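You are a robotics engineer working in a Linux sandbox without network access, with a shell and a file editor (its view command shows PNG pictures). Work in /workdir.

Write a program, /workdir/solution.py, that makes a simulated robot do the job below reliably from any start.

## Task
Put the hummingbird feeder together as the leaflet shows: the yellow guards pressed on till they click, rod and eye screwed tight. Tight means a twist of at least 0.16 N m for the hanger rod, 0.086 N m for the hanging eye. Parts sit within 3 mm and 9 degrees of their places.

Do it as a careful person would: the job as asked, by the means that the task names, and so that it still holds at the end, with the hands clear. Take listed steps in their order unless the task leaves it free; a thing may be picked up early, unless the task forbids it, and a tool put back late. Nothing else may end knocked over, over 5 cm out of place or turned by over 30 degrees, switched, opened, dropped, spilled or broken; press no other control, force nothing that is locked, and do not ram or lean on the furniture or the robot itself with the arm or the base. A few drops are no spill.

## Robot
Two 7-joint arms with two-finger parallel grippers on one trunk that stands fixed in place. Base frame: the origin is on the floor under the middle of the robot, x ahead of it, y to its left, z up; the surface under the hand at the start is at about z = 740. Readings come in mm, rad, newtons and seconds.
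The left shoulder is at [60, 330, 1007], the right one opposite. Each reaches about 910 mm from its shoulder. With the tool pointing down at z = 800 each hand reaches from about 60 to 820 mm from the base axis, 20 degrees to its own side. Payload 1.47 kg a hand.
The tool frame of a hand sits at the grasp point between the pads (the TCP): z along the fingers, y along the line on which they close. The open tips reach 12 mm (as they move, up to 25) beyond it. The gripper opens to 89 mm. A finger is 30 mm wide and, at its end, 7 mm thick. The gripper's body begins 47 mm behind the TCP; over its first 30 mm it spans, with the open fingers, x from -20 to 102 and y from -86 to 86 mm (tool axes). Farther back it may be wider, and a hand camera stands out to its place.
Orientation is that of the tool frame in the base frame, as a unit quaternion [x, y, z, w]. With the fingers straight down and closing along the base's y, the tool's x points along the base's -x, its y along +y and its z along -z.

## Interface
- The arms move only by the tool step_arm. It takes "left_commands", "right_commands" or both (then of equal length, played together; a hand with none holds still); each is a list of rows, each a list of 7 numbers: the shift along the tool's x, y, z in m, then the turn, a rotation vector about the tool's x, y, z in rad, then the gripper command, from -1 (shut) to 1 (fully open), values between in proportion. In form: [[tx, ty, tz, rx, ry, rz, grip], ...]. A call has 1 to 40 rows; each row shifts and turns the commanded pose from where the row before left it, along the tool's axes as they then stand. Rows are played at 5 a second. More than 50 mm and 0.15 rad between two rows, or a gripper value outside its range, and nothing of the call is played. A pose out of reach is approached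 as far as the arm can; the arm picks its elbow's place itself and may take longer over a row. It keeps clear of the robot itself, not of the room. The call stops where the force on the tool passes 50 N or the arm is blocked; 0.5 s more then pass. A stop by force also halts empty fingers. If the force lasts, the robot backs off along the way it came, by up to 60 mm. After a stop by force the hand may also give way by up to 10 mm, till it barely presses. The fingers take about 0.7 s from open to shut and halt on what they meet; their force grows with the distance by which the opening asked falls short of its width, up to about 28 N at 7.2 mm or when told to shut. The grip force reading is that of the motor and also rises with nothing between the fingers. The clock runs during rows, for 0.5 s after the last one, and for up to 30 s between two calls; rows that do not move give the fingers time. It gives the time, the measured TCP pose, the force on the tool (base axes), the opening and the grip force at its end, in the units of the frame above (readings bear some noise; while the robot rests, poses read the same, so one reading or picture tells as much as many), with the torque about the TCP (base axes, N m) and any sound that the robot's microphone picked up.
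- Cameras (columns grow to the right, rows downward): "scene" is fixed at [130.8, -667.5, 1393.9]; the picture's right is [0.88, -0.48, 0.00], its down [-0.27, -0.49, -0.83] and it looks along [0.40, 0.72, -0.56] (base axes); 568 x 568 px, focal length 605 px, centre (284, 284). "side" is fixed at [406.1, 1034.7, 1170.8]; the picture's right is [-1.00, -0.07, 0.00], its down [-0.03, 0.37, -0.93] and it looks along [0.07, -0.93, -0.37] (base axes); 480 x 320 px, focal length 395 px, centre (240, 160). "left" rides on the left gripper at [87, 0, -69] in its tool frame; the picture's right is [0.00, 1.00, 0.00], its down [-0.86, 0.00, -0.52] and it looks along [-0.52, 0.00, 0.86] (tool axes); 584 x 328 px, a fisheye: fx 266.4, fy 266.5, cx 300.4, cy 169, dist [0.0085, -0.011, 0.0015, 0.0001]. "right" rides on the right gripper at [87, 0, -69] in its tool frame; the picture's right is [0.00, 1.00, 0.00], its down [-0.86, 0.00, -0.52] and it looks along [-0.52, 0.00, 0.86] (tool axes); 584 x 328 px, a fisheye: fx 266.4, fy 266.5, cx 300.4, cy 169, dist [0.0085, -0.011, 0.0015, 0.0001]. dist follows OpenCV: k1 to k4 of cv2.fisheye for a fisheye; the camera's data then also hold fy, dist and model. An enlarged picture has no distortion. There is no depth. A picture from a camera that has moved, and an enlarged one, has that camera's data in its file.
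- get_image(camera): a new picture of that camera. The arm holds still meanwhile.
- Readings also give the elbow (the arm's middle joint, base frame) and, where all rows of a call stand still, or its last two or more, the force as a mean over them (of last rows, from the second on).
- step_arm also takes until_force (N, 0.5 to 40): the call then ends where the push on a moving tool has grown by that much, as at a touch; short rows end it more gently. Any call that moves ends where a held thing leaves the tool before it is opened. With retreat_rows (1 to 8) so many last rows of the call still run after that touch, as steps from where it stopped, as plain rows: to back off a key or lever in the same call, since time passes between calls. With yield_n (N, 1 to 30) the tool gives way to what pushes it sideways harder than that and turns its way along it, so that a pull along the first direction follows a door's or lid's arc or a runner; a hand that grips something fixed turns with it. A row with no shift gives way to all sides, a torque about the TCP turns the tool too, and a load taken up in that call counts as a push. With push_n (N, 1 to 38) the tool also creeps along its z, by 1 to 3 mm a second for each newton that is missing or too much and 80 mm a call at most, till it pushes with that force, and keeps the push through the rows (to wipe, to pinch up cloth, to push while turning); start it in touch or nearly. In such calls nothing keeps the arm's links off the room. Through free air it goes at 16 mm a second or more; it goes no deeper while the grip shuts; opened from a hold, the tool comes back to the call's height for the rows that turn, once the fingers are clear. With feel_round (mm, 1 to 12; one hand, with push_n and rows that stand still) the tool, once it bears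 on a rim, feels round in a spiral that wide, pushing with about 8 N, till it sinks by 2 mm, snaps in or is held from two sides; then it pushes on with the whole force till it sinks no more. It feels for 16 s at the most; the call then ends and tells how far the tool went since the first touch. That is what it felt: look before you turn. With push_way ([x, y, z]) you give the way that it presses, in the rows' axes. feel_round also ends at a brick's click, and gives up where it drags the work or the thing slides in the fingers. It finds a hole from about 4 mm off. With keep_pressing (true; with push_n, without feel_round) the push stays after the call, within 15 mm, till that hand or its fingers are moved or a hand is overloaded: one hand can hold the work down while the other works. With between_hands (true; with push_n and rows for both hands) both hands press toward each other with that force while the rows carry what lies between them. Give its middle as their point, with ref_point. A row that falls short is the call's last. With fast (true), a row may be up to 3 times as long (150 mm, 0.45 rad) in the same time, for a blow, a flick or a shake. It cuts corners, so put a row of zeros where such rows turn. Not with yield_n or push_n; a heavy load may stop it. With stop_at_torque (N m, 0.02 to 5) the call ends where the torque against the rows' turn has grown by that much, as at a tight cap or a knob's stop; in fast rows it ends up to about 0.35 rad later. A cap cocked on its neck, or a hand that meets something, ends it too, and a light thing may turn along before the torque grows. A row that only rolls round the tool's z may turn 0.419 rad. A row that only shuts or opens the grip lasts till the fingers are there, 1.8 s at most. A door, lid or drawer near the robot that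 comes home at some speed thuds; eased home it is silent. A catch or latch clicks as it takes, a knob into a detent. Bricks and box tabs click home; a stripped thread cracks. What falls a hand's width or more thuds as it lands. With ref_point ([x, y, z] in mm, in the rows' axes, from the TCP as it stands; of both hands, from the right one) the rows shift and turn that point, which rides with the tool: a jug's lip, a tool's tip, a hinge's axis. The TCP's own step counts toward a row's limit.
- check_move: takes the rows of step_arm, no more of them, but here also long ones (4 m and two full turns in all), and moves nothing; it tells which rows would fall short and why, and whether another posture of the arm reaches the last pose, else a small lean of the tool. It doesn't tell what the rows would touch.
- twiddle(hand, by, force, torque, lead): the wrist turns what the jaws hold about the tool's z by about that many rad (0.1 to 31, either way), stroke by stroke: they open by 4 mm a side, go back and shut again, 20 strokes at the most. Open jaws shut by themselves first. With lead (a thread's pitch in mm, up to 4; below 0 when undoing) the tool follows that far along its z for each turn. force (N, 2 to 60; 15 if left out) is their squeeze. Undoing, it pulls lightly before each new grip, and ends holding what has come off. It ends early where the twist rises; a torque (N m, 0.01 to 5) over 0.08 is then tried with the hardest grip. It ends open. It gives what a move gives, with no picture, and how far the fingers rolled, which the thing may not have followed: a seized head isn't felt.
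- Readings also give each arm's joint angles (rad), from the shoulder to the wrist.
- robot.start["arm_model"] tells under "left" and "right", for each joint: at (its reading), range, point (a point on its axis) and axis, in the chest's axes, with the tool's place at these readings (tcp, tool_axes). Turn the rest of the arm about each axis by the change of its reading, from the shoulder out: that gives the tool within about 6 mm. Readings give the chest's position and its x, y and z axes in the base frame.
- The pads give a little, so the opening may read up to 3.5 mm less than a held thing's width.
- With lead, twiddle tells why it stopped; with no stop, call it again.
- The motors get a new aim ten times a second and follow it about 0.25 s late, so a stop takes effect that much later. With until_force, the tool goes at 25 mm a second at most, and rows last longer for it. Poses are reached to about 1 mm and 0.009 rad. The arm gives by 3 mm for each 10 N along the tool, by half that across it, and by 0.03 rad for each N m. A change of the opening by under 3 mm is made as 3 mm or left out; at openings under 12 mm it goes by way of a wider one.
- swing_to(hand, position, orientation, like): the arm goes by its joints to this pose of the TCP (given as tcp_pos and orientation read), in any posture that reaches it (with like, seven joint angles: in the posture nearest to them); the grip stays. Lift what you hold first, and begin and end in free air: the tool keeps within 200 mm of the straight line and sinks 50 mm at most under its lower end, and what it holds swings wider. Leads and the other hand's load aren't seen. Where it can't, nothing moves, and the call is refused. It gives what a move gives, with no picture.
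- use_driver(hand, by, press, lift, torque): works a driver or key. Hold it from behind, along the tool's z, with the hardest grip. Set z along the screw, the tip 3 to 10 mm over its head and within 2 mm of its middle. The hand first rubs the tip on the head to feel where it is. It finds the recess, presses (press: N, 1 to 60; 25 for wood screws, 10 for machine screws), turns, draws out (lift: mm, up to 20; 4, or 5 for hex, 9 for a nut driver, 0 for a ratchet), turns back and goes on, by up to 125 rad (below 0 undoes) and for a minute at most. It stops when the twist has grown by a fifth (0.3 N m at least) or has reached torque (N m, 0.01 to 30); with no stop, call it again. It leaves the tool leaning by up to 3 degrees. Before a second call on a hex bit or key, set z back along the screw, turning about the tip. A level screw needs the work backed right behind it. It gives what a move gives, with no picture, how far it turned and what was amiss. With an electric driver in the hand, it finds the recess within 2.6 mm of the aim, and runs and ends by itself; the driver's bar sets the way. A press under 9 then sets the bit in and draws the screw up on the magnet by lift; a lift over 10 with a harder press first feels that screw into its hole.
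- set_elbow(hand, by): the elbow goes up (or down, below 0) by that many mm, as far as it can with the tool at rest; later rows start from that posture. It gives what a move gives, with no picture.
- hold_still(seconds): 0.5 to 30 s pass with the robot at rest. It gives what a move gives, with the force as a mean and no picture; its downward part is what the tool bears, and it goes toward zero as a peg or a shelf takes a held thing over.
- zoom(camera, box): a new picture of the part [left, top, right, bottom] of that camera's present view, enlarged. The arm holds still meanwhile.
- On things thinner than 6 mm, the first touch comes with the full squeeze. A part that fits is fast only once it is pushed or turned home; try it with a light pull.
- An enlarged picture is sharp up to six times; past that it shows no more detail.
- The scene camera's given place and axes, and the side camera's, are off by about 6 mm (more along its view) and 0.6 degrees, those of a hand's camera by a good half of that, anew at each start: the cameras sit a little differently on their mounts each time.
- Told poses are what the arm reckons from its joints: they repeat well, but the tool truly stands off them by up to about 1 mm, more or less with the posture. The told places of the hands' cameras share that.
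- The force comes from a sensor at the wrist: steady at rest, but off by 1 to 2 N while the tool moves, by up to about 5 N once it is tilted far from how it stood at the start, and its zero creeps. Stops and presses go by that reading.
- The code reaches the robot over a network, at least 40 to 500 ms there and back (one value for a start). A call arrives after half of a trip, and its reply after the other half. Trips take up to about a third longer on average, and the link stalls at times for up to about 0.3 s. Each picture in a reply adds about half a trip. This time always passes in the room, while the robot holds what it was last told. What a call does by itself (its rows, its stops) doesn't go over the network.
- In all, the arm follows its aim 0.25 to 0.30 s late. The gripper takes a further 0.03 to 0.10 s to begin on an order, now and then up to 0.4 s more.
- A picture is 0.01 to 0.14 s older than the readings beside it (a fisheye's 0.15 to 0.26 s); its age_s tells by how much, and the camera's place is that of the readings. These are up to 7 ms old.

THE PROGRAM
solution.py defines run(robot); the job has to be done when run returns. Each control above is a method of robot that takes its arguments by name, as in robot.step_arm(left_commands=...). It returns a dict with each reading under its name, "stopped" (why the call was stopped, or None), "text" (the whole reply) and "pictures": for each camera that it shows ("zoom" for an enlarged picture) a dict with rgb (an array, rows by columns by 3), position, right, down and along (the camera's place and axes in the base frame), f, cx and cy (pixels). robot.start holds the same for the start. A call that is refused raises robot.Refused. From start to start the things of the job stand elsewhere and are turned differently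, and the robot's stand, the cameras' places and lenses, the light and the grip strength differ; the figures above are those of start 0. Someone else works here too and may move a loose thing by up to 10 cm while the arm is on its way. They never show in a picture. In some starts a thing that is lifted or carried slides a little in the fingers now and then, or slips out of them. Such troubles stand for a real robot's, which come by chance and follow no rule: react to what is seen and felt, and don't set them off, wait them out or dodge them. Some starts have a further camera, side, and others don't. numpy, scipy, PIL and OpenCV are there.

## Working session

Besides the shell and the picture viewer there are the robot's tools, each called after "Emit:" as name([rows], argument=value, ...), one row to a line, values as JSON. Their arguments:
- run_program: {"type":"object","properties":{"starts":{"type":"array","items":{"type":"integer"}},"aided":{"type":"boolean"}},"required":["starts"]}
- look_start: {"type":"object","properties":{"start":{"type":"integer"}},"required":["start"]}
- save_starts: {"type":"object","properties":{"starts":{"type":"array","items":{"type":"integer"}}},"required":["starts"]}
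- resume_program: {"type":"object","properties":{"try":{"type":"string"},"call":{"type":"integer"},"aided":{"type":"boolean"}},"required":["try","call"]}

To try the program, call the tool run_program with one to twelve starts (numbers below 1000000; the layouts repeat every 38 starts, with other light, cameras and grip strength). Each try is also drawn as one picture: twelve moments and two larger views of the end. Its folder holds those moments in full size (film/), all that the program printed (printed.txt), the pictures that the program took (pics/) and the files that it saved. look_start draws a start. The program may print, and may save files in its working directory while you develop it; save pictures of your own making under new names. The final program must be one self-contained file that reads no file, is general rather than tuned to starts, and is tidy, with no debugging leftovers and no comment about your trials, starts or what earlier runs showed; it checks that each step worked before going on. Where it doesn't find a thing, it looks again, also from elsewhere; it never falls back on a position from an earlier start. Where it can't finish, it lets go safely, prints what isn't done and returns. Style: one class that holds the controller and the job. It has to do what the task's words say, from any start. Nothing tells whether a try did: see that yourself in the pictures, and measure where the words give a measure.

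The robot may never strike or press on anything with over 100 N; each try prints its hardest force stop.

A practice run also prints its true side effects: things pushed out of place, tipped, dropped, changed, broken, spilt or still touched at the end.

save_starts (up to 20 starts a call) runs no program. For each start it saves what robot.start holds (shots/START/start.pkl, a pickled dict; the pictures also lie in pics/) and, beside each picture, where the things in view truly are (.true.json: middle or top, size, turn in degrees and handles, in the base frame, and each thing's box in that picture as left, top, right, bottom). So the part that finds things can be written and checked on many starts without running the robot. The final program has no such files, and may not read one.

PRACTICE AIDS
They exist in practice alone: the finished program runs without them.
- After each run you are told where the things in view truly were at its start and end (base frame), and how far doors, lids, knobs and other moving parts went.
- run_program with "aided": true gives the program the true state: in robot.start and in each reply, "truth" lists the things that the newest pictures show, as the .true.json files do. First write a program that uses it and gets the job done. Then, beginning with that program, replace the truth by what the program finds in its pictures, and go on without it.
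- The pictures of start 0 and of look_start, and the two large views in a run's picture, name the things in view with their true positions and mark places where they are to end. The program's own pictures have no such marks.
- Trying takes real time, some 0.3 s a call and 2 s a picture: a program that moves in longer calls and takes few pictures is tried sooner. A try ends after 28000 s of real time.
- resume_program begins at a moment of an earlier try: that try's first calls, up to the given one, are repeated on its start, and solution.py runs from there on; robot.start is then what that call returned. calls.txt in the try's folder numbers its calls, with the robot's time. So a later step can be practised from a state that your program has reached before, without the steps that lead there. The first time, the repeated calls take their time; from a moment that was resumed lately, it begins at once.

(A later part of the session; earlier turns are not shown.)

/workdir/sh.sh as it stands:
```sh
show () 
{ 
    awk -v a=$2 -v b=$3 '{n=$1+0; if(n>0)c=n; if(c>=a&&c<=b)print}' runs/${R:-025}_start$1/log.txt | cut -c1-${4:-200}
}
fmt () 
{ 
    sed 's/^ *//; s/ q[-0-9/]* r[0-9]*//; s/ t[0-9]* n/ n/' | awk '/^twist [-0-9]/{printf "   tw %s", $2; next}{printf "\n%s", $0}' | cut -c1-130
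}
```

```bash
cd /workdir; sed -n 570,850p src/50_job.py
```

```text
        gap = min(clearance(movers, standing), self.leaflet_gap(movers) + 4)
        return strain + 12 / min(gap, 20) if gap > 1.5 and movers[:, 2].min() > -MAT_THICKNESS else np.inf

    def plan(self, part, choices, ends, hands=HANDS, standing=None):
        """The best hand and grip to take a part to one of ends(hand, grip): (cost, tool pose, seat) triples."""
        standing = self.standing(part) if standing is None else standing
        starts = [(self.pose_cost(hand, part.T @ grip.hold, jaw_opening(grip.width), standing)
                   + grip.cost + self.jitter(), hand, grip) for grip in choices for hand in hands]
        plans = []
        for cost, hand, grip in sorted((start for start in starts if start[0] < np.inf), key=lambda start: start[0]):
            best = Record(cost=min([plan.cost for plan in plans], default=np.inf), end=None)
            for extra, end, seat in ends(hand, grip):
                if cost + extra < best.cost:
                    total = cost + extra + self.pose_cost(hand, end, jaw_opening(grip.width), standing)
                    if total < best.cost:
                        best = Record(cost=total, hand=hand, part=part, grip=grip, end=end, seat=seat)
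            if best.end is not None or plans:
                plans.append(best if best.end is not None else plans[-1])
            if len(plans) > 60:
                break
        return plans[-1] if plans else None

    def grips_on(self, part, pitches):
        return grips(part, self.ground(middle(part), 0)[0] if part.seat is None else part.T[2, 3], pitches)

    def mat_grid(self, step):
        ticks = [np.arange(-half, half, step) for half in self.mat.half]
        places = self.mat.middle + np.array(list(itertools.product(*ticks))) @ self.mat.axes.T
        return np.column_stack([places, np.zeros(len(places))])

    def free_spots(self, hand, near, radius, without=None):
        """The best places on the mat, as (cost, place), for a hand to set down a thing of this radius."""
        places, standing = self.mat_grid(30), self.standing(without)
        if self.site is not None:
            standing = np.vstack([standing, [*self.site[:2], 0, 0, 115]])
        gap = (np.linalg.norm(places[:, None, :2] - standing[:, :2], axis=2) - standing[:, 4]).min(axis=1, initial=200)
        gap = np.minimum(gap, self.inside_mat(places) + 5) - radius
        reach = np.linalg.norm(places[:, :2] - self.shoulder[hand][:2], axis=1)
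        costs = (100 / np.clip(gap, 1, 60) + np.linalg.norm(places - near * [1, 1, 0], axis=1) / 300
                 + np.maximum(0, np.abs(reach - 480) - 110) / 30 + np.maximum(0, -SIDE[hand] * places[:, 1]) / 100)
        spots = [(costs[i] + self.jitter(), places[i]) for i in np.argsort(costs)[:8] if gap[i] > 5]
        if not spots:
            raise Setback('there is no free place on the mat')
        return sorted(spots, key=lambda spot: spot[0])

    def plan_shift(self, part, target=None):
        """A plan to set a part down in a handy place (or on target), upright or else nearer to that."""
        model, choices = KINDS[part.kind], self.grips_on(part, PITCHES)
        radius = np.linalg.norm(model.points[:, :2] - model.middle[:2], axis=1).max()
        near = middle(part) if self.feeder is None else self.site
        spots = {hand: [(0, target)] if target is not None else self.free_spots(hand, near, radius + 8, part)
                 for hand in HANDS}
        rolls = range(-135, 136, 90 if part.kind == 'perch' else 45)     # a perch can then be gripped either way

        def ends(hand, grip):
            for (cost, place), roll in itertools.product(spots[hand], rolls):
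                yield cost, frame(place, turn('z', self.facing(hand, place) + roll)) @ grip.landing, None

        for wanted, play in ((0, model.rights), (90, 7), (180, 20)):
            plan = self.plan(part, list(landings(part.kind, choices, wanted, play)), ends)
            if plan or lean(part.T) < wanted + 45:
                return plan
        return None

    def plan_mount(self, part):
        """A plan to take a part straight to one of its open seats."""
        if not part.level or lean(part.T) > 2:
            return None
        taken = [other.seat[:3, 3] for other in self.mounted(part.kind)]
        seats = [seat for seat in SEATS[part.kind][0] if all(apart(seat[:3, 3], place) > 1 for place in taken)]
        step = {'cover': 90, 'flower': 60, 'perch': 360}.get(part.kind, 30)
        seats = [seat @ frame(axes=turn('z', angle)) for seat in seats for angle in range(0, 360, step)]

        def ends(hand, grip):
            for seat in seats:
                end = self.feeder @ seat @ grip.hold
                yield (abs(self.roll(hand, end) - 110) / 40 if part.kind in THREADS else 0), end, seat

        choices = [grip for grip in self.grips_on(part, [0]) if grip.handle == 0]
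        return self.plan(part, choices, ends)

    # ------------------------------------------------------------ handling

    def reach_round(self, plan):
        """Looks at a part from above, and comes down with the open jaws around it."""
        hand, part, grip = plan.hand, plan.part, plan.grip
        model = KINDS[part.kind]
        self.set_jaws(hand, jaw_opening(grip.width))
        self.travel(hand, raised(part.T @ grip.hold, HOVER), rest=3)
        if part.seat is None:
            self.scan(hand)
            if not any(other is part for other in self.parts):
                raise Setback(f'the {part.kind} has been moved')
            movers = [hand_columns(T, self.opening[hand]) for T in (part.T @ grip.hold, plan.end)]
            if plan.seat is None:
                movers.append(columns(part.kind, plan.end @ np.linalg.inv(grip.hold)))
            if clearance(np.vstack(movers), self.standing(part)) < 0:
                raise Setback(f'something is in the way of the {part.kind}')
        if part.seat is None or part.kind != 'rod':
            view = self.zoom(hand, middle(part), min(model.size + 16, 75))
            part.T = self.locate(view, part, 10)
            if part.seat is None:
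                self.check_side(view, part)
                self.forget(part)
        else:
            self.locate_feeder(hand, carry(part.T, UP * 10), 60, swing=0)
        pose = part.T @ grip.hold
        tips = self.bulk(hand, pose)[:, 2].min()
        depth = np.clip(carry(part.T, model.points)[:, 2].max() - tips + 6, 10, 40)
        self.move(hand, raised(pose, max(depth, HOVER - 15)), raised(pose, depth), pace=25.0)
        if self.lower(hand, depth, 5.0, force=5.0):
            if self.pose(hand)[2, 3] > pose[2, 3] + (2 if part.level else 6):
                raise Setback(f'the fingers met something on the way to the {part.kind}')
            self.rise(hand, 1.0)

    def close_on(self, hand, part, width):
        self.set_jaws(hand, 0.0)
        if not -3.5 < self.width(hand) - width < 3 or self.width(hand) < 1:
            raise Setback(f'the fingers did not close on the {part.kind}')

    def pick(self, plan):
        hand, part = plan.hand, plan.part
        self.take_over(hand)
        self.reach_round(plan)
        self.close_on(hand, part, plan.grip.width)
        hold = np.linalg.inv(part.T) @ self.pose(hand)
        hold[:3, 3] += hold[:3, 1] * -(hold[:3, 1] @ (hold[:3, 3] - plan.grip.hold[:3, 3]))
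        self.held[hand] = Record(kind=part.kind, hold=hold, pinch=plan.grip.pinch, width=plan.grip.width, origin=part.T)
        if plan.seat is not None:
            self.locate_load(hand, lifted=False)
        self.rise(hand, 20, pace=10.0)

    def release(self, hand, width):
        self.held[hand] = None
        self.set_jaws(hand, jaw_opening(width))

    def set_down(self, hand, pose, play=np.inf):
        """Sets the held part down with the tool in this pose, or up to play above it, and looks how it rests."""
        kind = self.held[hand].kind
        self.travel(hand, raised(pose, 15))
        self.lower(hand, 27, 4.0)
        if self.pose(hand)[2, 3] > pose[2, 3] + play:
            raise Setback(f'something lies where the {kind} is to go')
        place, axis = carry(self.carried(hand), KINDS[kind].middle), self.carried(hand)[:3, 2]
        self.release(hand, self.held[hand].width)
        self.rise(hand, HOVER + KINDS[kind].size, rest=3)
        part = self.examine(hand, [kind], np.array([*place[:2], min(place[2], 10) if kind != 'basin' else RIM]))
        if part is None:
            raise Setback(f'the {kind} is not where it was set down')
        if part.T[:3, 2] @ axis < -0.9:     # top and underside can look much alike
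            part.T = turned_over(part)
        return part

    def shift(self, part, target=None):
        plan = self.plan_shift(part, target)
        if plan is None:
            self.make_room(part)
            return part
        self.pick(plan)
        return self.set_down(plan.hand, plan.end, 3 if part.kind == 'basin' else np.inf)

    def make_room(self, part):
        """Takes away the nearest neighbour of a part that can't be got at."""
        for other in sorted(self.loose(), key=lambda other: apart(middle(other), middle(part)))[1:4]:
            if other.kind not in ('basin', 'cover') and apart(middle(other), middle(part)) < 150:
                plan = self.plan_shift(other)
                if plan:
                    self.pick(plan)
                    self.set_down(plan.hand, plan.end)
                    return
        raise Setback(f'the {part.kind} cannot be reached')

    def find(self, kind):
        if not self.loose(kind):
            self.survey()
        if not self.loose(kind):
            raise Setback(f'no loose {kind} is to be seen')
        return min(self.loose(kind), key=lambda part: -middle(part)[1] * (1 if kind == 'guard' else -1)
                   + 200 * self.jitter())

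    def put_on(self, hand, seat):
        """Lowers the held part over its peg, as far as it goes by itself."""
        def sunk():
            return goal[2, 3] + entry - self.pose(hand)[2, 3]

        kind = self.held[hand].kind
        entry = SEATS[kind][1] - seat[2, 3]
        depth = 4.0 if kind in THREADS else entry - (1.5 if kind == 'guard' else 0)
        radius = max(KINDS[kind].beads[0, 4], PAD_HALF)
        for attempt in range(3):
            goal = self.feeder @ seat @ self.held[hand].hold
            outward = goal[:3, 1] * np.sign(goal[1, 1] * SIDE[hand])
            aside = -radius * goal[:3, 0] if radius < 40 else (radius + 40) * outward
            self.travel(hand, self.lifted(hand, shifted(raised(goal, entry + 14), aside)), rest=3)
            self.locate_load(hand, lifted=True)
            self.locate_feeder(hand, carry(self.feeder @ seat, UP * (entry - 8)), 50,
                               swing=0 if kind in ('rod', 'moat', 'eye') else 12, doubt=5 if kind == 'cover' else 0)
            goal = self.feeder @ seat @ self.held[hand].hold
            self.move(hand, raised(goal, max(entry + 8, self.aim[hand][2, 3] - goal[2, 3])), pace=25.0)
            self.settle(hand, raised(goal, entry + 5))
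            self.lower(hand, depth + 7, 2.0)
            if sunk() < depth - 2:
                self.lower(hand, depth + 2 - sunk(), 2.0, force=8.0)
            if sunk() < depth - 2 and attempt:
                self.follow(hand, [self.aim[hand]] * 3, push_n=8, feel_round=4)
            if sunk() >= depth - 2:
                return
            self.rise(hand, max(sunk(), 0) + 10, pace=8.0)
        raise Setback(f'the {kind} does not go over its peg')

    def bring(self, kind):
        """Takes a loose part of this kind to its seat, and gives it with the hand that still holds it."""
        part = self.find(kind)
        for _ in range(5):
            plan = self.plan_mount(part)
            if plan:
                if kind == 'cover':     # once in the hand, it hides most of the basin
                    self.take_over(plan.hand)
                    self.travel(plan.hand, raised(plan.end, HOVER), rest=3)
                    self.locate_feeder(plan.hand, carry(self.feeder, UP * RIM), 100, span=12)
                self.pick(plan)
                self.put_on(plan.hand, plan.seat)
                part = Record(kind=kind, T=self.feeder @ plan.seat, seat=plan.seat, level=True, fast=False)
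                self.parts.append(part)
                self.held[plan.hand] = None
                return plan.hand, part, plan.grip
            part = self.shift(part)
        raise Setback(f'the {kind} cannot be taken to its seat')

    def check_seat(self, hand, part):
        """Looks whether a part sits where it belongs; one that doesn't counts as loose again."""
        self.locate_feeder(hand, carry(part.T, UP * 5), 60, swing=0 if part.kind == 'moat' else 12)
        if part.kind == 'cover':
            return
        T = self.locate(self.zoom(hand, middle(part), KINDS[part.kind].size + 16), part, 8)
        if apart(T[:3, 3], part.T[:3, 3]) > 2.2:
            self.forget(part)
            raise Setback(f'the {part.kind} does not sit in its place')
        if part.kind in ('flower', 'perch') and askew(T, part.T):
            self.straighten(part)

    def straighten(self, part):
        """Looks at a part that can turn on its peg, and turns it back where it has crept round."""
        plan = self.plan(part, [grip for grip in self.grips_on(part, [0]) if grip.handle == 0],
                         lambda _, grip: [(0, part.T @ grip.hold, None)])
        if plan is None:
            return
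        hand, grip = plan.hand, plan.grip
        self.take_over(hand)
        self.set_jaws(hand, jaw_opening(grip.width))
        for _ in range(3):
            self.travel(hand, raised(part.T @ grip.hold, HOVER), rest=3)
            self.locate_feeder(hand, carry(part.T, [-25, 0, 5]), 70)
            if not askew(self.locate(self.zoom(hand, middle(part), 45), part, 5), part.T):
                return
            self.reach_round(plan)
            self.close_on(hand, part, grip.width)
            self.move(hand, self.feeder @ part.seat @ grip.hold)
            self.release(hand, grip.width)
            self.set_feeder(self.feeder)
        self.rise(hand, HOVER)

    # ------------------------------------------------------------ the steps

    def place_basin(self):
        """Clears a site that both hands reach, and sets the basin on it."""
        def crowding(places, part):
            room = {'cover': 92, 'flower': 104, 'guard': 104, 'eye': 140}.get(part.kind, 124)
            standing = columns(part.kind, part.T)
            return (np.linalg.norm(places[:, None, :2] - standing[:, :2], axis=2) - standing[:, 4]).min(axis=1) < room

        basin = self.find('basin')
        places = np.vstack([basin.T[:3, 3] * [1, 1, 0], self.mat_grid(10)])
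        reach = np.max([np.linalg.norm(places[:, :2] - self.shoulder[hand][:2], axis=1) for hand in HANDS], axis=0)
        distance = np.linalg.norm(places - places[0], axis=1)
        costs = (distance / 300 + (distance > 0) + np.abs(places[:, 1]) / 150 + np.maximum(0, reach - 590) / 30
                 + sum(crowding(places, part) * (4 if part.kind == 'cover' else 1.5)
                       for part in self.loose() if part is not basin))
        fit = (reach < 615) & (self.inside_mat(places) > 75) & (np.abs(places[:, 1]) < 110) & (places[:, 0] > 420)
        self.site = places[np.where(fit, costs, costs + 1000 + reach).argmin()]
        for _ in range(8):
```

```bash
cd /workdir; cat src/40_hand.py; cat src/15_parts.py
```

```text
# ---------------------------------------------------------------- the hands

HANDS = ('left', 'right')
FULLY_OPEN = 88.8
PAD_HALF, PAD_LENGTH = 15.0, 35.0
TOOL_LENGTH, WRIST_OFFSET, ARM_REACH = 247.0, 76.0, 634.0
SENSOR = np.array([0.0, 0.0, -148.0])       # the force sensor's place in the tool's frame
ROLL_RANGE = 150.0          # degrees that the hand may turn either way from facing away from its shoulder
EASY_POSTURE = [0.0, 0.2, 0.0, 1.5, 0.0, 1.3, 0.0]      # joint angles with the elbow up


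def tool_axes(yaw, pitch=0.0):
    """Fingers down, the camera standing out toward yaw; a pitch above 0 raises the camera."""
    return turn('z', yaw) @ np.diag([1.0, -1.0, -1.0]) @ turn('y', pitch)


def rolled(T, degrees):
    """A tool's pose turned about its own z axis; anticlockwise from above where it points down."""
    return T @ frame(axes=turn('z', -degrees))


def tool_swing(T):
    """The rotation vector that leans a tool off the vertical."""
    axis = np.cross(-UP, T[:3, 2])
    return unit(axis) * np.arctan2(np.linalg.norm(axis), -T[2, 2])


def tool_yaw(T):
    """A tool's yaw once its swing is taken out."""
    return bearing(T[:2, 0] + T[:2, 2] * T[2, 0] / (1 - T[2, 2]))


def tip_reach(opening):
    """How far the fingertips stand beyond the TCP."""
    return np.sqrt(55.0 ** 2 - (opening / 2 - 9) ** 2) - 29.9


def finger_solids(opening):
    half, tip = opening / 2, tip_reach(opening)
    return [block([-16.5, min(side * (half + a), side * (half + b)), -47],
                  [16.5, max(side * (half + a), side * (half + b)), tip - back])
            for side in (-1, 1) for a, b, back in ((-0.5, 10, -1.5), (9, 18, 9), (17, 34, 40))]


@functools.lru_cache(None)
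def hand_balls(opening):
    """Balls (x, y, z, radius) in the tool's frame that outline the gripper, its camera and the wrist."""
    half, tip = opening / 2, tip_reach(opening)
    balls = [(x, side * (half + out), tip - back, 0) for x in np.linspace(-PAD_HALF, PAD_HALF, 7) for side in (-1, 1)
             for out, back in ((0, 0), (4, 0), (7.5, 0), (9, 11), (16, 17), (17, 33), (30, 40), (41, 50))]
    balls += [(x, y, -57, 10) for x in (-10, 10) for y in np.linspace(-half - 32, half + 32, 9)]
    balls += [(x, y, z, 10) for x in (30, 50, 70, 92) for y in (-25, 0, 25) for z in (-57, -85)]
    balls += [(0, 0, -115, 44), (0, 0, -150, 50), (0, 0, -190, 55), (0, 0, -240, 68)]
    return np.array(balls, float)


def hand_columns(T, opening):
    balls = hand_balls(round(opening))
    centre, radius = carry(T, balls[:, :3]), balls[:, 3]
    return np.column_stack([centre[:, :2], centre[:, 2] - radius, centre[:, 2] + radius, radius])


def gaps(movers, standing):
    """For each pair of a moving and a standing column: the gap sideways, and that from above."""
    sideways = np.hypot(movers[:, None, 0] - standing[:, 0], movers[:, None, 1] - standing[:, 1])
    return sideways - movers[:, None, 4] - standing[:, 4], movers[:, None, 2] - standing[:, 3]


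def clearance(movers, standing):
    """The least gap between two sets of columns; one from above counts more, as heights are better known."""
    sideways, above = gaps(movers, standing)
    return np.maximum(sideways, 5 * above).min(initial=100.0)


def jaw_opening(width):
    """The opening with which to come at a thing of this width."""
    return min(FULLY_OPEN, max(width + 12, 20))


def grips(part, ground, pitches):
    """Ways to grip a resting part with the jaws closing level, whatever is around it. hold is the
    tool's frame within the part's, and pinch the point of its axis between the pads; the cost grows
    with the pitch and with a grip near a pad's edge."""
    model, axis, back = KINDS[part.kind], part.T[:3, 2], np.linalg.inv(part.T)
    points = carry(part.T, model.points)
    standing = abs(axis[2]) > 0.7
    found = []
    for rank, (width, low, high, step) in enumerate(model.handles):
        line = carry(part.T, UP * np.arange(low, high + 0.1, 0.5)[:, None])
        if standing:
            yaws, tips = bearing(part.T[:, 0]) + np.arange(0, 360, step), line[:, 2].min()
        elif step <= 60:
            yaws, tips = bearing(axis) + np.array([0, 180]), line[:, 2].min() - 9
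        else:
            continue
        tip, tips = tip_reach(width), max(tips, ground + 1.0)
        for pitch, shift in itertools.product(pitches, np.arange(-24, 25, 2)):
            for index, yaw in enumerate(yaws):
                axes = tool_axes(yaw, pitch)
                T = frame(line.mean(axis=0) + shift * heading(yaw) - tip * axes[:, 2], axes)
                T[2, 3] += tips - (T[2, 3] + tip * axes[2, 2] - PAD_HALF * abs(axes[2, 0]))
                if index == 0 or step > 60 or not standing:
                    x, _, z = ((line - T[:3, 3]) @ axes).T
                    held = (np.abs(x) < PAD_HALF) & (z < tip) & (z > tip - PAD_LENGTH)
                    sound = held.sum() >= 7 and fits_between_jaws((points - T[:3, 3]) @ axes, width)
                    cost = sound and (rank + abs(pitch) / 12 + abs(x[held].mean()) / 5 + 20 / held.sum())
                if sound:
                    found.append(Record(hold=back @ T, pinch=carry(back, line[held].mean(axis=0)), handle=rank,
                                        width=width, cost=cost))
    return sorted(found, key=lambda grip: grip.cost)


def fits_between_jaws(points, width):
    """Whether a part's points (in the tool's frame) keep out of the closing fingers and the palm."""
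    x, y, z = np.abs(points[:, 0]), np.abs(points[:, 1]), points[:, 2]
    behind = tip_reach(width) - z
    outer = jaw_opening(width) / 2 + np.interp(behind, [0, 11, 17, 33, 50], [9, 10, 17, 18, 42])
    fingers = (x < PAD_HALF + 1.5) & (behind > -1) & (y > width / 2 + 1.8) & (y < outer)
    palm = (z < -41) & (points[:, 0] > -26) & (points[:, 0] < 106) & (y < 60)
    return not (fingers | palm).any()


def landings(kind, choices, wanted, play):
    """Those grips with which the wrist can tip a part to within play degrees of the wanted lean and
    set it down; landing is the tool's pose for that, with the part over the origin."""
    for grip in choices:
        best = None
        for pitch in range(-30, 67, 3):
            axes = tool_axes(0, pitch) @ grip.hold[:3, :3].T
            off = abs(lean(axes) - wanted)
            if off <= play:
                T = resting(kind, axes, np.zeros(3), 0.0) @ grip.hold
                drop = max(0.0, 1.2 - hand_columns(T, grip.width)[:, 2].min())
                cost = grip.cost + off / 6 + drop + abs(pitch) / 15
                if drop < 8 and (best is None or cost < best.cost):
                    best = Record(**{**vars(grip), 'cost': cost, 'landing': raised(T, drop)})
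        if best:
            yield best
# ---------------------------------------------------------------- the parts
# Each part's frame lies in the middle of its underside, z up its hole; a perch's arm runs along x,
# and the eye's ring faces along y. Lengths are in mm.

PORT_RADIUS, POST_RADIUS = 47.0, 78.0       # where the cover's round and square pegs stand
PLATE, HUB_TOP, PORT_TOP, POST_TOP = 4.0, 20.0, 24.0, 18.5
RIM, STUD_TOP = 35.7, 68.0
FLOWER_TOP, GUARD_TOP, MOAT_TOP, COLLAR_TOP, ROD_TOP = 10.0, 14.0, 24.0, 96.0, 129.0
MAT_THICKNESS = 6.0
QUARTERS = [frame(axes=turn('z', 90 * k)) for k in range(4)]

UPRIGHT, LYING, UPSET = np.eye(3), turn('y', 90) @ turn('z', 90), turn('x', 180)


def kind_of_part(count, solids, beads, handles, rests, rights):
    """solids is its look; beads are the cylinders (x, y, bottom, top, radius) that it takes up;
    handles are (width, bottom, top, degrees between grips) of the stretches that can be gripped;
    rests are (attitude, degrees after which its look repeats, step) of the ways that it can lie;
    rights is the lean, in degrees, from which it safely falls back upright."""
    skins = [skin(solid) for solid in solids]
    points = np.vstack(skins + [np.zeros(3)])
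    hulls = [skin(lathe([(r, low), (r, high)], T=frame([x, y, 0]))) for x, y, low, high, r in beads]
    return Record(count=count, solids=solids, skins=skins, points=points, hulls=hulls, colour=solids[0].colour,
                  middle=(points.min(axis=0) + points.max(axis=0)) / 2, beads=np.array(beads, float),
                  size=np.linalg.norm(np.ptp(points, axis=0)) / 2, handles=handles, rests=rests, rights=rights)


KINDS = {
    'basin': kind_of_part(
        1, [lathe([(82, RIM - 1), (82, RIM - 0.7)], 'white', bore=81.9, rims=[]),
            lathe([(3.9, 35), (3.9, STUD_TOP - 1.6), (2.85, STUD_TOP)], 'yellow', rims=[2])],
        [(0, 0, 0, RIM, 82), (0, 0, RIM, STUD_TOP, 7)],
        [(7.8, 40, 66, 15)], [(UPRIGHT, 1, 1)], 8),
    'cover': kind_of_part(
        1, [lathe([(92, 0.6), (92, PLATE - 0.6)], 'red'), lathe([(14, PLATE), (14, HUB_TOP)], 'red', bore=4.5)]
        + [lathe([(3.9, PLATE), (3.9, PORT_TOP - 2), (3.25, PORT_TOP)], 'red', rims=[2],
                 T=T @ frame([PORT_RADIUS, 0, 0])) for T in QUARTERS]
        + [block([POST_RADIUS - 2.75, -2.75, PLATE], [POST_RADIUS + 2.75, 2.75, POST_TOP], 'red', T)
           for T in QUARTERS],
        [(0, 0, 0, PLATE, 92), (0, 0, PLATE, HUB_TOP, 14)]
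        + [(*r * T[:2, 0], PLATE, top, 4) for T in QUARTERS
           for r, top in ((PORT_RADIUS, PORT_TOP), (POST_RADIUS, POST_TOP))],
        [(28, 7, HUB_TOP, 15)], [(UPRIGHT, 90, 5)], 8),
    'flower': kind_of_part(
        4, [lathe([(16.7, 0), (18, 1.3), (18, 7.4), (16.1, 9.4)], 'white', bore=4.45, petals=8)],
        [(0, 0, 0, FLOWER_TOP, 18)],
        [(34, 1.5, 8, 60)],
        [(UPRIGHT, 60, 12), (UPSET, 60, 12)] + [(LYING @ turn('z', roll), 360, 10) for roll in (30, 15, 45, 0)], 30),
    'guard': kind_of_part(
        4, [lathe([(8.47, 0), (8.47, 11.5), (5.95, GUARD_TOP)], 'yellow'),
            lathe([(1.7, 14.1), (1.7, 14.11)], rims=[1]), lathe([(4.2, -0.11), (4.2, -0.1)], rims=[0])],
        [(0, 0, 0, GUARD_TOP, 8.5)],
        [(17, 2.5, 11.5, 15)], [(UPRIGHT, 1, 1), (UPSET, 1, 1), (LYING, 360, 15)], 22),
    'perch': kind_of_part(
        4, [block([-7.15, -7.15, 0], [7.15, 7.15, 14.4], 'black'), block([-3.25, -3.25, 14.5], [3.25, 3.25, 14.51]),
            block([6, -2.7, 0], [30.5, 2.7, 4.2], 'black'),
            lathe([(1, -22), (2.45, -20), (2.45, 20), (1, 22)], 'black', rims=[],
                  T=frame([31.3, 0, 2.45], turn('x', 90)))],
        [(0, 0, 0, 14.4, 9.5), (13, 0, 0, 5, 4), (22, 0, 0, 5, 4)] + [(31, y, 0, 5, 4) for y in range(-18, 19, 6)],
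        [(14.4, 2.5, 14.4, 180), (14.4, 6, 14.4, 90)], [(UPRIGHT, 360, 8)], 18),
    'rod': kind_of_part(
        1, [lathe([(11.8, 0), (11.8, 20), (4.4, 25)], 'red'), lathe([(4.4, 25), (4.4, COLLAR_TOP - 2.5)], 'yellow'),
            lathe([(8.9, COLLAR_TOP - 2.5), (8.9, COLLAR_TOP)], 'yellow'),
            lathe([(2.95, COLLAR_TOP), (2.95, ROD_TOP - 1.2), (2, ROD_TOP)], 'yellow', rims=[2])],
        [(0, 0, 0, 25, 12), (0, 0, 93, COLLAR_TOP, 9)] + [(0, 0, z, z + 13, 5) for z in range(25, 117, 13)],
        [(6, 99, 128, 15), (23.6, 1, 20, 15)], [(UPRIGHT, 1, 1), (LYING, 360, 5)], 3),
    'moat': kind_of_part(
        1, [lathe([(25, 0), (25, MOAT_TOP)], 'red', bore=22.4),
            lathe([(6.55, 0), (6.55, MOAT_TOP)], 'red', bore=3.45, rims=[1]), lathe([(23, 0.1), (23, 2.5)], rims=[])],
        [(0, 0, 0, MOAT_TOP, 25)],
        [(50, 6, MOAT_TOP, 15)], [(UPRIGHT, 1, 1), (UPSET, 1, 1), (LYING, 360, 15)], 30),
    'eye': kind_of_part(
        1, [lathe([(10.6, 0), (10.6, 16), (4.5, 20)], 'black', rims=[0, 1]),
            lathe([(3.15, -0.11), (3.15, -0.1)], rims=[0]),
            ring(11, 1.7, 'yellow', frame([0, 0, 29.3], turn('x', 90)))],
        [(0, 0, 0, 18, 10.7), (0, 0, 18, 42, 11)],
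        [(3.4, 22, 41, 180), (21, 1, 16, 15)], [(LYING, 360, 10), (UPRIGHT, 180, 15)], 19),
}


def resting(kind, axes, place, ground):
    """The frame of a part that rests on the ground with these axes, its middle over place."""
    model = KINDS[kind]
    return frame([*(place[:2] - (axes @ model.middle)[:2]), ground - (model.points @ axes[2]).min()], axes)


def middle(part):
    return carry(part.T, KINDS[part.kind].middle)


def turned_over(part):
    """The frame of a part that takes up the same place with its top and underside changed round."""
    return part.T @ frame(2 * UP * KINDS[part.kind].middle[2], UPSET)


def columns(kind, T):
    """The upright cylinders (x, y, bottom, top, radius) that hold a part with this frame."""
    x, y, low, high, radius = KINDS[kind].beads.T
    centre, half = carry(T, np.stack([x, y, (low + high) / 2], 1)), (high - low) / 2
    cosine, sine = abs(T[2, 2]), np.hypot(T[0, 2], T[1, 2])
    rise = half * cosine + radius * sine
    return np.column_stack([centre[:, :2], centre[:, 2] - rise, centre[:, 2] + rise, np.hypot(radius, half * sine)])
```

```bash
cd /workdir; . ./sh.sh; export R=028; show 217 335 400 220; ls runs/028_start217 | grep -E 'f03[4-9]'
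```

```text
  335 L t450 n1  [564.6   3.  149. ] e [-0.7 -0.5 -0.5] y29 q34/-1/62 r1036 F [ 0.2 -0.1 -0.2] Mz -0.01 w 0.0 
  336 L t453 n9  [563.7   2.1 103.9] e [-0.9 -0.8  0.3] y-30 q26/9/7 r1041 F [-0.2  0.3  0. ] Mz -0.02 w 0.0 
  337 L t454 n3  [563.5   2.4  92.3] e [-1.1 -0.5 -0.3] y-30 q26/9/7 r1043 F [ 0.3  0.3 -0.1] Mz -0.01 w 0.0 
  338 L t455 n2  [563.5   2.3  92.6] e [-1.1 -0.6  0. ] y-30 q26/9/7 r1044 F [ 0.1  0.  -0.1] Mz -0.01 w 0.0 
  339 L t456 n4  [563.8   2.3  90.6] e [-0.8 -0.6  1. ] y-30 q26/9/7 r1049 F [0.  0.1 1.7] Mz -0.01 w 0.0 
  340 L t458 n4  [564.2   2.   90.5] e [-0.4 -0.9  3.9] y-30 q26/9/7 r1058 F [-1.6  1.2  6.7] Mz -0.01 w 0.0 
  341 L t459 n4  [564.2   2.   90.3] e [-0.  -1.1  6.7] y-30 q26/9/7 r1067 F [-1.6  1.3 10.4] Mz -0.01 w 0.0 
  342 L t460 n4  [564.3   1.6  90.3] e [ 0.4 -1.8  9.7] y-30 q26/9/7 r1075 F [-2.9  2.3 13.5] Mz -0.01 w 0.0 
  343 L t462 n4  [564.4   1.5  90.1] e [ 1.2 -2.4 12.5] y-30 q26/9/7 r1084 F [-2.6  2.1 17. ] Mz -0.02 w 0.0 
  344 L t463 n4  [564.4   1.6  88.9] e [ 1.7 -2.7 14.3] y-30 q26/9/7 r1091 F [-2.7  2.2 19.5] Mz -0.01 w 0.0 heard: snap
  345 L t465 n7  [563.7   1.9 119.1] e [-0.9 -1.  -0.5] y-30 q26/9/6 r1097 F [ 0.1  0.  -0.5] Mz -0.01 w 0.0 
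 ==== step 15 add ('guard', 3) call 345 cpu 68 real 1097
 > pick plan(right guard cost 3.8 yaw 30 pitch 0 h0 -> [497. -62.  77.] yaw 44 pitch -0)
  346 L t468 n12  [379.9 438.8 253.1] e [-0.1 -1.2  3.1] y0 q-2/-14/-12 r1103 F [0. 0. 0.] Mz -0.01 w 0.0 
  347 R t469 n1  [ 379.2 -439.1  250.6] e [-0.8  0.9  0.6] y0 q-15/-3/-17 r1104 F [ 0.2 -0.3  0.2] Mz 0.01 w 28.8 
  348 R t472 n12  [431.2 -81.9  98.6] e [2.3 0.4 0.9] y30 q8/26/8 r1108 F [ 0.4 -0.1  0. ] Mz 0.01 w 28.8 
  349 R t474 n3  [431.2 -82.   98.6] e [2.3 0.3 0.9] y30 q8/26/8 r1110 F [ 0.2 -0.5  0.1] Mz 0.02 w 28.8 
  350 R t475 n4  [429.4 -82.3  97.6] e [ 0.5  0.  -0.1] y30 q8/26/7 r1112 F [ 0.2 -0.4  0.2] Mz 0.01 w 28.8 
  > scan right
  352 fit guard [429.24 -82.95   0.11] d [ 0.3  -0.62  0.  ] yaw -0.0 (-0.0) lean 0.0 share 0.98 guard [429.0, -82.0] y-131.0 t0 z[ 0. 14.]
  352 fit guard [429.23 -82.95   0.11] d [-0.  0.  0.] yaw -0.0 (-0.0) lean 0.0 share 0.98 guard [429.0, -82.0] y-131.0 t0 z[ 0. 14.]
  352 fit guard [430.48 -82.25  14.11] d [ 1.24  0.7  -0.  ] yaw -0.0 (+0.0) lean 180.0 share 0.72 guard [429.0, -82.0] y-131.0 t0 z[ 0. 14.]
  353 R t477 n5  [428.7 -83.2  45. ] e [-0.5 -0.2 -0.1] y30 q10/24/11 r1117 F [0.1 0.  0.4] Mz 0.02 w 28.8 
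  354 R t478 n4 {'until_force': 5.0} [429.5 -83.   27.5] e [ 0.3 -0.  -0.2] y30 q10/23/13 r1120 F [ 0.3 -0.1  0.5] Mz 0.01 w 28.8 
  355 R t479 n1  [429.6 -82.9  27.6] e [ 0.4  0.1 -0.1] y30 q10/23/13 r1122 F [ 0.2 -0.5  0.6] Mz 0.01 w 16.8 
  356 fit load [429.   -82.36   7.36] d [-0.31  0.71 -0.  ] yaw -0.0 (-0.0) lean 0.0 share 0.12 guard [429.0, -82.0] y-131.0 t0 z[ 0. 15.]
 PRINT Setback: the guard sits badly in the fingers. 
 > recover
  > let_go
   357 R t481 n5  [429.5 -82.5  68.2] e [0.3 0.5 0.5] y30 q9/25/9 r1128 F [ 0.2 -0.2  0.1] Mz 0.01 w 16.8 
   > set_down right .
    358 R t483 n6  [428.5 -82.8  42.3] e [-1.  -0.  -0.3] y30 q10/23/11 r1132 F [ 0.4 -0.5  0.2] Mz 0.02 w 16.8 
    359 R t484 n7 {'until_force': 4.0} [430.1 -82.2  27.3] e [ 0.6  0.6 11.7] y30 q11/23/13 r1137 F [ 0.1 -0.5  0.4] Mz 0.02 w 16.8 stopped in row 6 (right hand): the force on the tool changed by as much as was asked
    360 R t486 n1  [430.1 -82.2  27.3] e [0.6 0.6 0. ] y30 q11/23/13 r1140 F [ 0.2 -0.6  0.3] Mz 0.02 w 28.4 
    361 R t488 n7  [429.2 -82.8 111.8] e [-0.3 -0.   0.6] y30 q8/26/6 r1143 F [ 0.1 -0.4  0.3] Mz 0.01 w 28.4 
    362 identify ['guard'] True -> guard [429.62 -82.62   0.11] yaw 0 lean 0 q 0.87 guard [429.0, -82.0] y-131.0 t0 z[ 0. 14.]
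  > look_at_feeder right 110
   363 R t491 n11  [422.8 -90.9 232.5] e [ 0.2 -0.1  0.5] y0 q6/32/46 r1148 F [ 0.  -0.4  0.7] Mz 0.03 w 28.4 
   364 fit feeder [531.64 -29.35   0.  ] d [0.9  0.37 0.  ] yaw 43.9 (-0.1) lean 0.0 share 0.62 basin [532.0, -30.0] y57.0 t0 z[ 0. 68.] | cover [531.0, -30.0] y-46.0 t0 z[36. 60.]
  > survey
   365 R t495 n1  [422.9 -90.9 232.5] e [ 0.3 -0.1  0.5] y0 q6/32/46 r1160 F [ 0.1 -0.4  0.4] Mz 0.05 w 88.8 
   366 R t497 n7  [ 522.1 -231.4  232.3] e [ 0.2 -0.4  0.3] y0 q1/12/21 r1163 F [ 0.5 -0.5  0.5] Mz 0.04 w 88.8 
   > scan right
   368 L t499 n1  [380.2 438.7 253.2] e [ 0.2 -1.3  3.2] y0 q-2/-14/-12 r1166 F [ 0.1 -0.1 -0.3] Mz 0.0 w 88.8 
   369 R t501 n7  [ 380.3 -440.1  250.4] e [ 0.3 -0.1  0.4] y0 q-3/-13/-13 r1168 F [ 0.2 -0.4  0.3] Mz 0.02 w 88.8 
   370 L t503 n9  [520.3 228.  232.9] e [-1.3 -2.3  1. ] y0 q2/11/22 r1172 F [ 0.4 -0.2 -0.1] Mz -0.03 w 88.8 
   371 L t504 n3  [520.3 228.  233. ] e [-1.3 -2.3  1.1] y0 q2/11/22 r1174 F [ 0.1  0.  -0. ] Mz -0.02 w 88.8 
   372 L t506 n4  [521.7 229.8 232. ] e [ 0.1 -0.5  0.1] y0 q2/11/22 r1175 F [ 0.1 -0.  -0.1] Mz -0.02 w 88.8 
   > scan left
 > pick plan(right guard cost 4.3 yaw 30 pitch 0 h0 -> [493. -66.  77.] yaw 44 pitch 0)
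  374 L t508 n7  [380.  440.2 250.5] e [0.  0.2 0.5] y0 q-3/-14/-13 r1181 F [ 0.5 -0.2  0.1] Mz -0.01 w 88.8 
  375 R t510 n1  [ 380.2 -440.   250.3] e [0.2 0.  0.3] y0 q-3/-13/-13 r1183 F [ 0.3 -0.5  0.2] Mz 0.01 w 28.8 
  376 R t512 n12  [424.3 -85.7  98. ] e [-0.1 -0.1  0.3] y30 q20/14/5 r1187 F [ 0.2 -0.2  0.3] Mz 0.02 w 28.4 
  > scan right
   378 identify ['perch', 'eye'] nothing [ 647.23 -201.3     0.  ]
  379 fit guard [429.7  -82.75   0.11] d [ 0.08 -0.13  0.  ] yaw 0.0 (+0.0) lean 0.0 share 0.97 guard [429.0, -82.0] y-131.0 t0 z[ 0. 14.]
  379 fit guard [429.7  -82.75   0.11] d [ 0. -0.  0.] yaw 0.0 (-0.0) lean 0.0 share 0.97 guard [429.0, -82.0] y-131.0 t0 z[ 0. 14.]
  379 fit guard [430.73 -82.05  14.11] d [ 1.04  0.7  -0.  ] yaw 0.0 (+0.0) lean 180.0 share 0.74 guard [429.0, -82.0] y-131.0 t0 z[ 0. 14.]
  380 R t515 n5  [424.2 -85.3  45.7] e [-0.3  0.4  0.6] y30 q20/13/7 r1194 F [ 0.4 -0.1  0.4] Mz 0.01 w 28.8 
  381 R t517 n4 {'until_force': 5.0} [424.3 -86.   28.7] e [-0.2 -0.3  1. ] y30 q21/13/8 r1196 F [ 0.3 -0.4  0.1] Mz 0.02 w 28.4 
  382 R t518 n1  [424.3 -86.   28.6] e [-0.2 -0.3  0.9] y30 q21/13/8 r1197 F [ 0.2 -0.5  0.1] Mz 0.02 w 16.8 
  383 fit load [430.28 -82.99   7.36] d [ 0.53 -0.15  0.  ] yaw 0.0 (+0.0) lean 0.0 share 0.28 guard [429.0, -82.0] y-131.0 t0 z[ 0. 15.]
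 PRINT Setback: the guard sits badly in the fingers. 
 > recover
  > let_go
   384 R t519 n4  [424.7 -86.1  68.5] e [ 0.2 -0.4  0.8] y30 q20/14/6 r1202 F [ 0.1 -0.1  0.2] Mz 0.01 w 16.8 
   > set_down right .
    385 R t520 n2  [424.4 -86.3  43.9] e [ 0.2 -0.4  0.3] y30 q20/13/7 r1205 F [ 0.5 -0.5  0.3] Mz 0.02 w 16.8 
    386 R t522 n7 {'until_force': 4.0} [424.7 -85.7  28.7] e [ 0.5  0.2 12.1] y30 q21/13/8 r1209 F [ 0.1 -0.4  0.4] Mz 0.02 w 16.8 stopped in row 6 (right hand): the force on the tool changed by as much as was asked
    387 R t523 n1  [424.7 -85.7  28.6] e [ 0.5  0.2 -0.1] y30 q21/13/8 r1211 F [ 0.2 -0.4  0.5] Mz 0.02 w 28.4 
    388 R t525 n7  [423.7 -86.  112.5] e [-0.5 -0.1 -0.1] y30 q19/14/4 r1213 F [ 0.2 -0.2  0.3] Mz 0.01 w 28.4 
    389 identify ['guard'] True -> guard [429.94 -82.47   0.11] yaw -0 lean 0 q 0.83 guard [430.0, -82.0] y-131.0 t0 z[ 0. 14.]
  > look_at_feeder right 110
   390 R t528 n11  [424.  -90.4 231.8] e [ 0.5 -0.  -0.2] y0 q15/24/52 r1219 F [ 0.2 -0.4  0.7] Mz 0.02 w 28.4 
   391 fit feeder [531.44 -29.33   0.  ] d [-0.2   0.02  0.  ] yaw 43.9 (+0.0) lean 0.0 share 0.64 cover [531.0, -30.0] y-46.0 t0 z[36. 60.] | basin [532.0, -30.0] y57.0 t0 z[ 0. 68.]
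  > survey
   392 R t533 n1  [423.9 -90.3 231.8] e [ 0.4  0.1 -0.2] y0 q15/24/52 r1230 F [ 0.2 -0.4  0.6] Mz 0.04 w 88.4 
   393 R t535 n7  [ 522.3 -231.4  231.7] e [ 0.4 -0.4 -0.3] y0 q10/3/25 r1232 F [ 0.7 -0.6  0.6] Mz 0.03 w 88.4 
   > scan right
   395 R t537 n7  [ 380.  -440.1  250.3] e [ 0.  -0.1  0.3] y0 q5/-20/-10 r1235 F [0.  0.2 0.6] Mz 0.02 w 88.4 
   396 L t539 n9  [520.8 229.6 232.4] e [-0.8 -0.7  0.5] y0 q1/12/22 r1239 F [ 0.3 -0.3 -0. ] Mz -0.05 w 88.8 
   > scan left
 > shift guard@[ 773. -133.    0.]
  > pick plan(right guard cost 8.7 yaw -15 pitch 15 h0 -> [ 597. -275.   31.] yaw 51 pitch 15)
   398 L t544 n7  [380.3 440.  250.3] e [0.3 0.  0.3] y0 q-3/-14/-13 r1247 F [ 0.3 -0.5 -0.1] Mz -0.01 w 88.8 
   399 R t545 n1  [ 380.1 -440.5  250.2] e [ 0.1 -0.5  0.2] y0 q5/-20/-10 r1249 F [ 0.3 -0.3  0.1] Mz 0.02 w 29.6 
   400 R t549 n17  [ 766.6 -131.6  100.6] e [ 0.1 -0.3 -0.2] y-15 q23/-9/34 r1254 F [0.3 0.  0.4] Mz 0.02 w 29.6 
   > scan right
f0352_guard.jpg
f0356_load.jpg
f0362_id_guard.jpg
f0364_feeder.jpg
f0378_none.jpg
f0379_guard.jpg
f0383_load.jpg
f0389_id_guard.jpg
f0391_feeder.jpg
```

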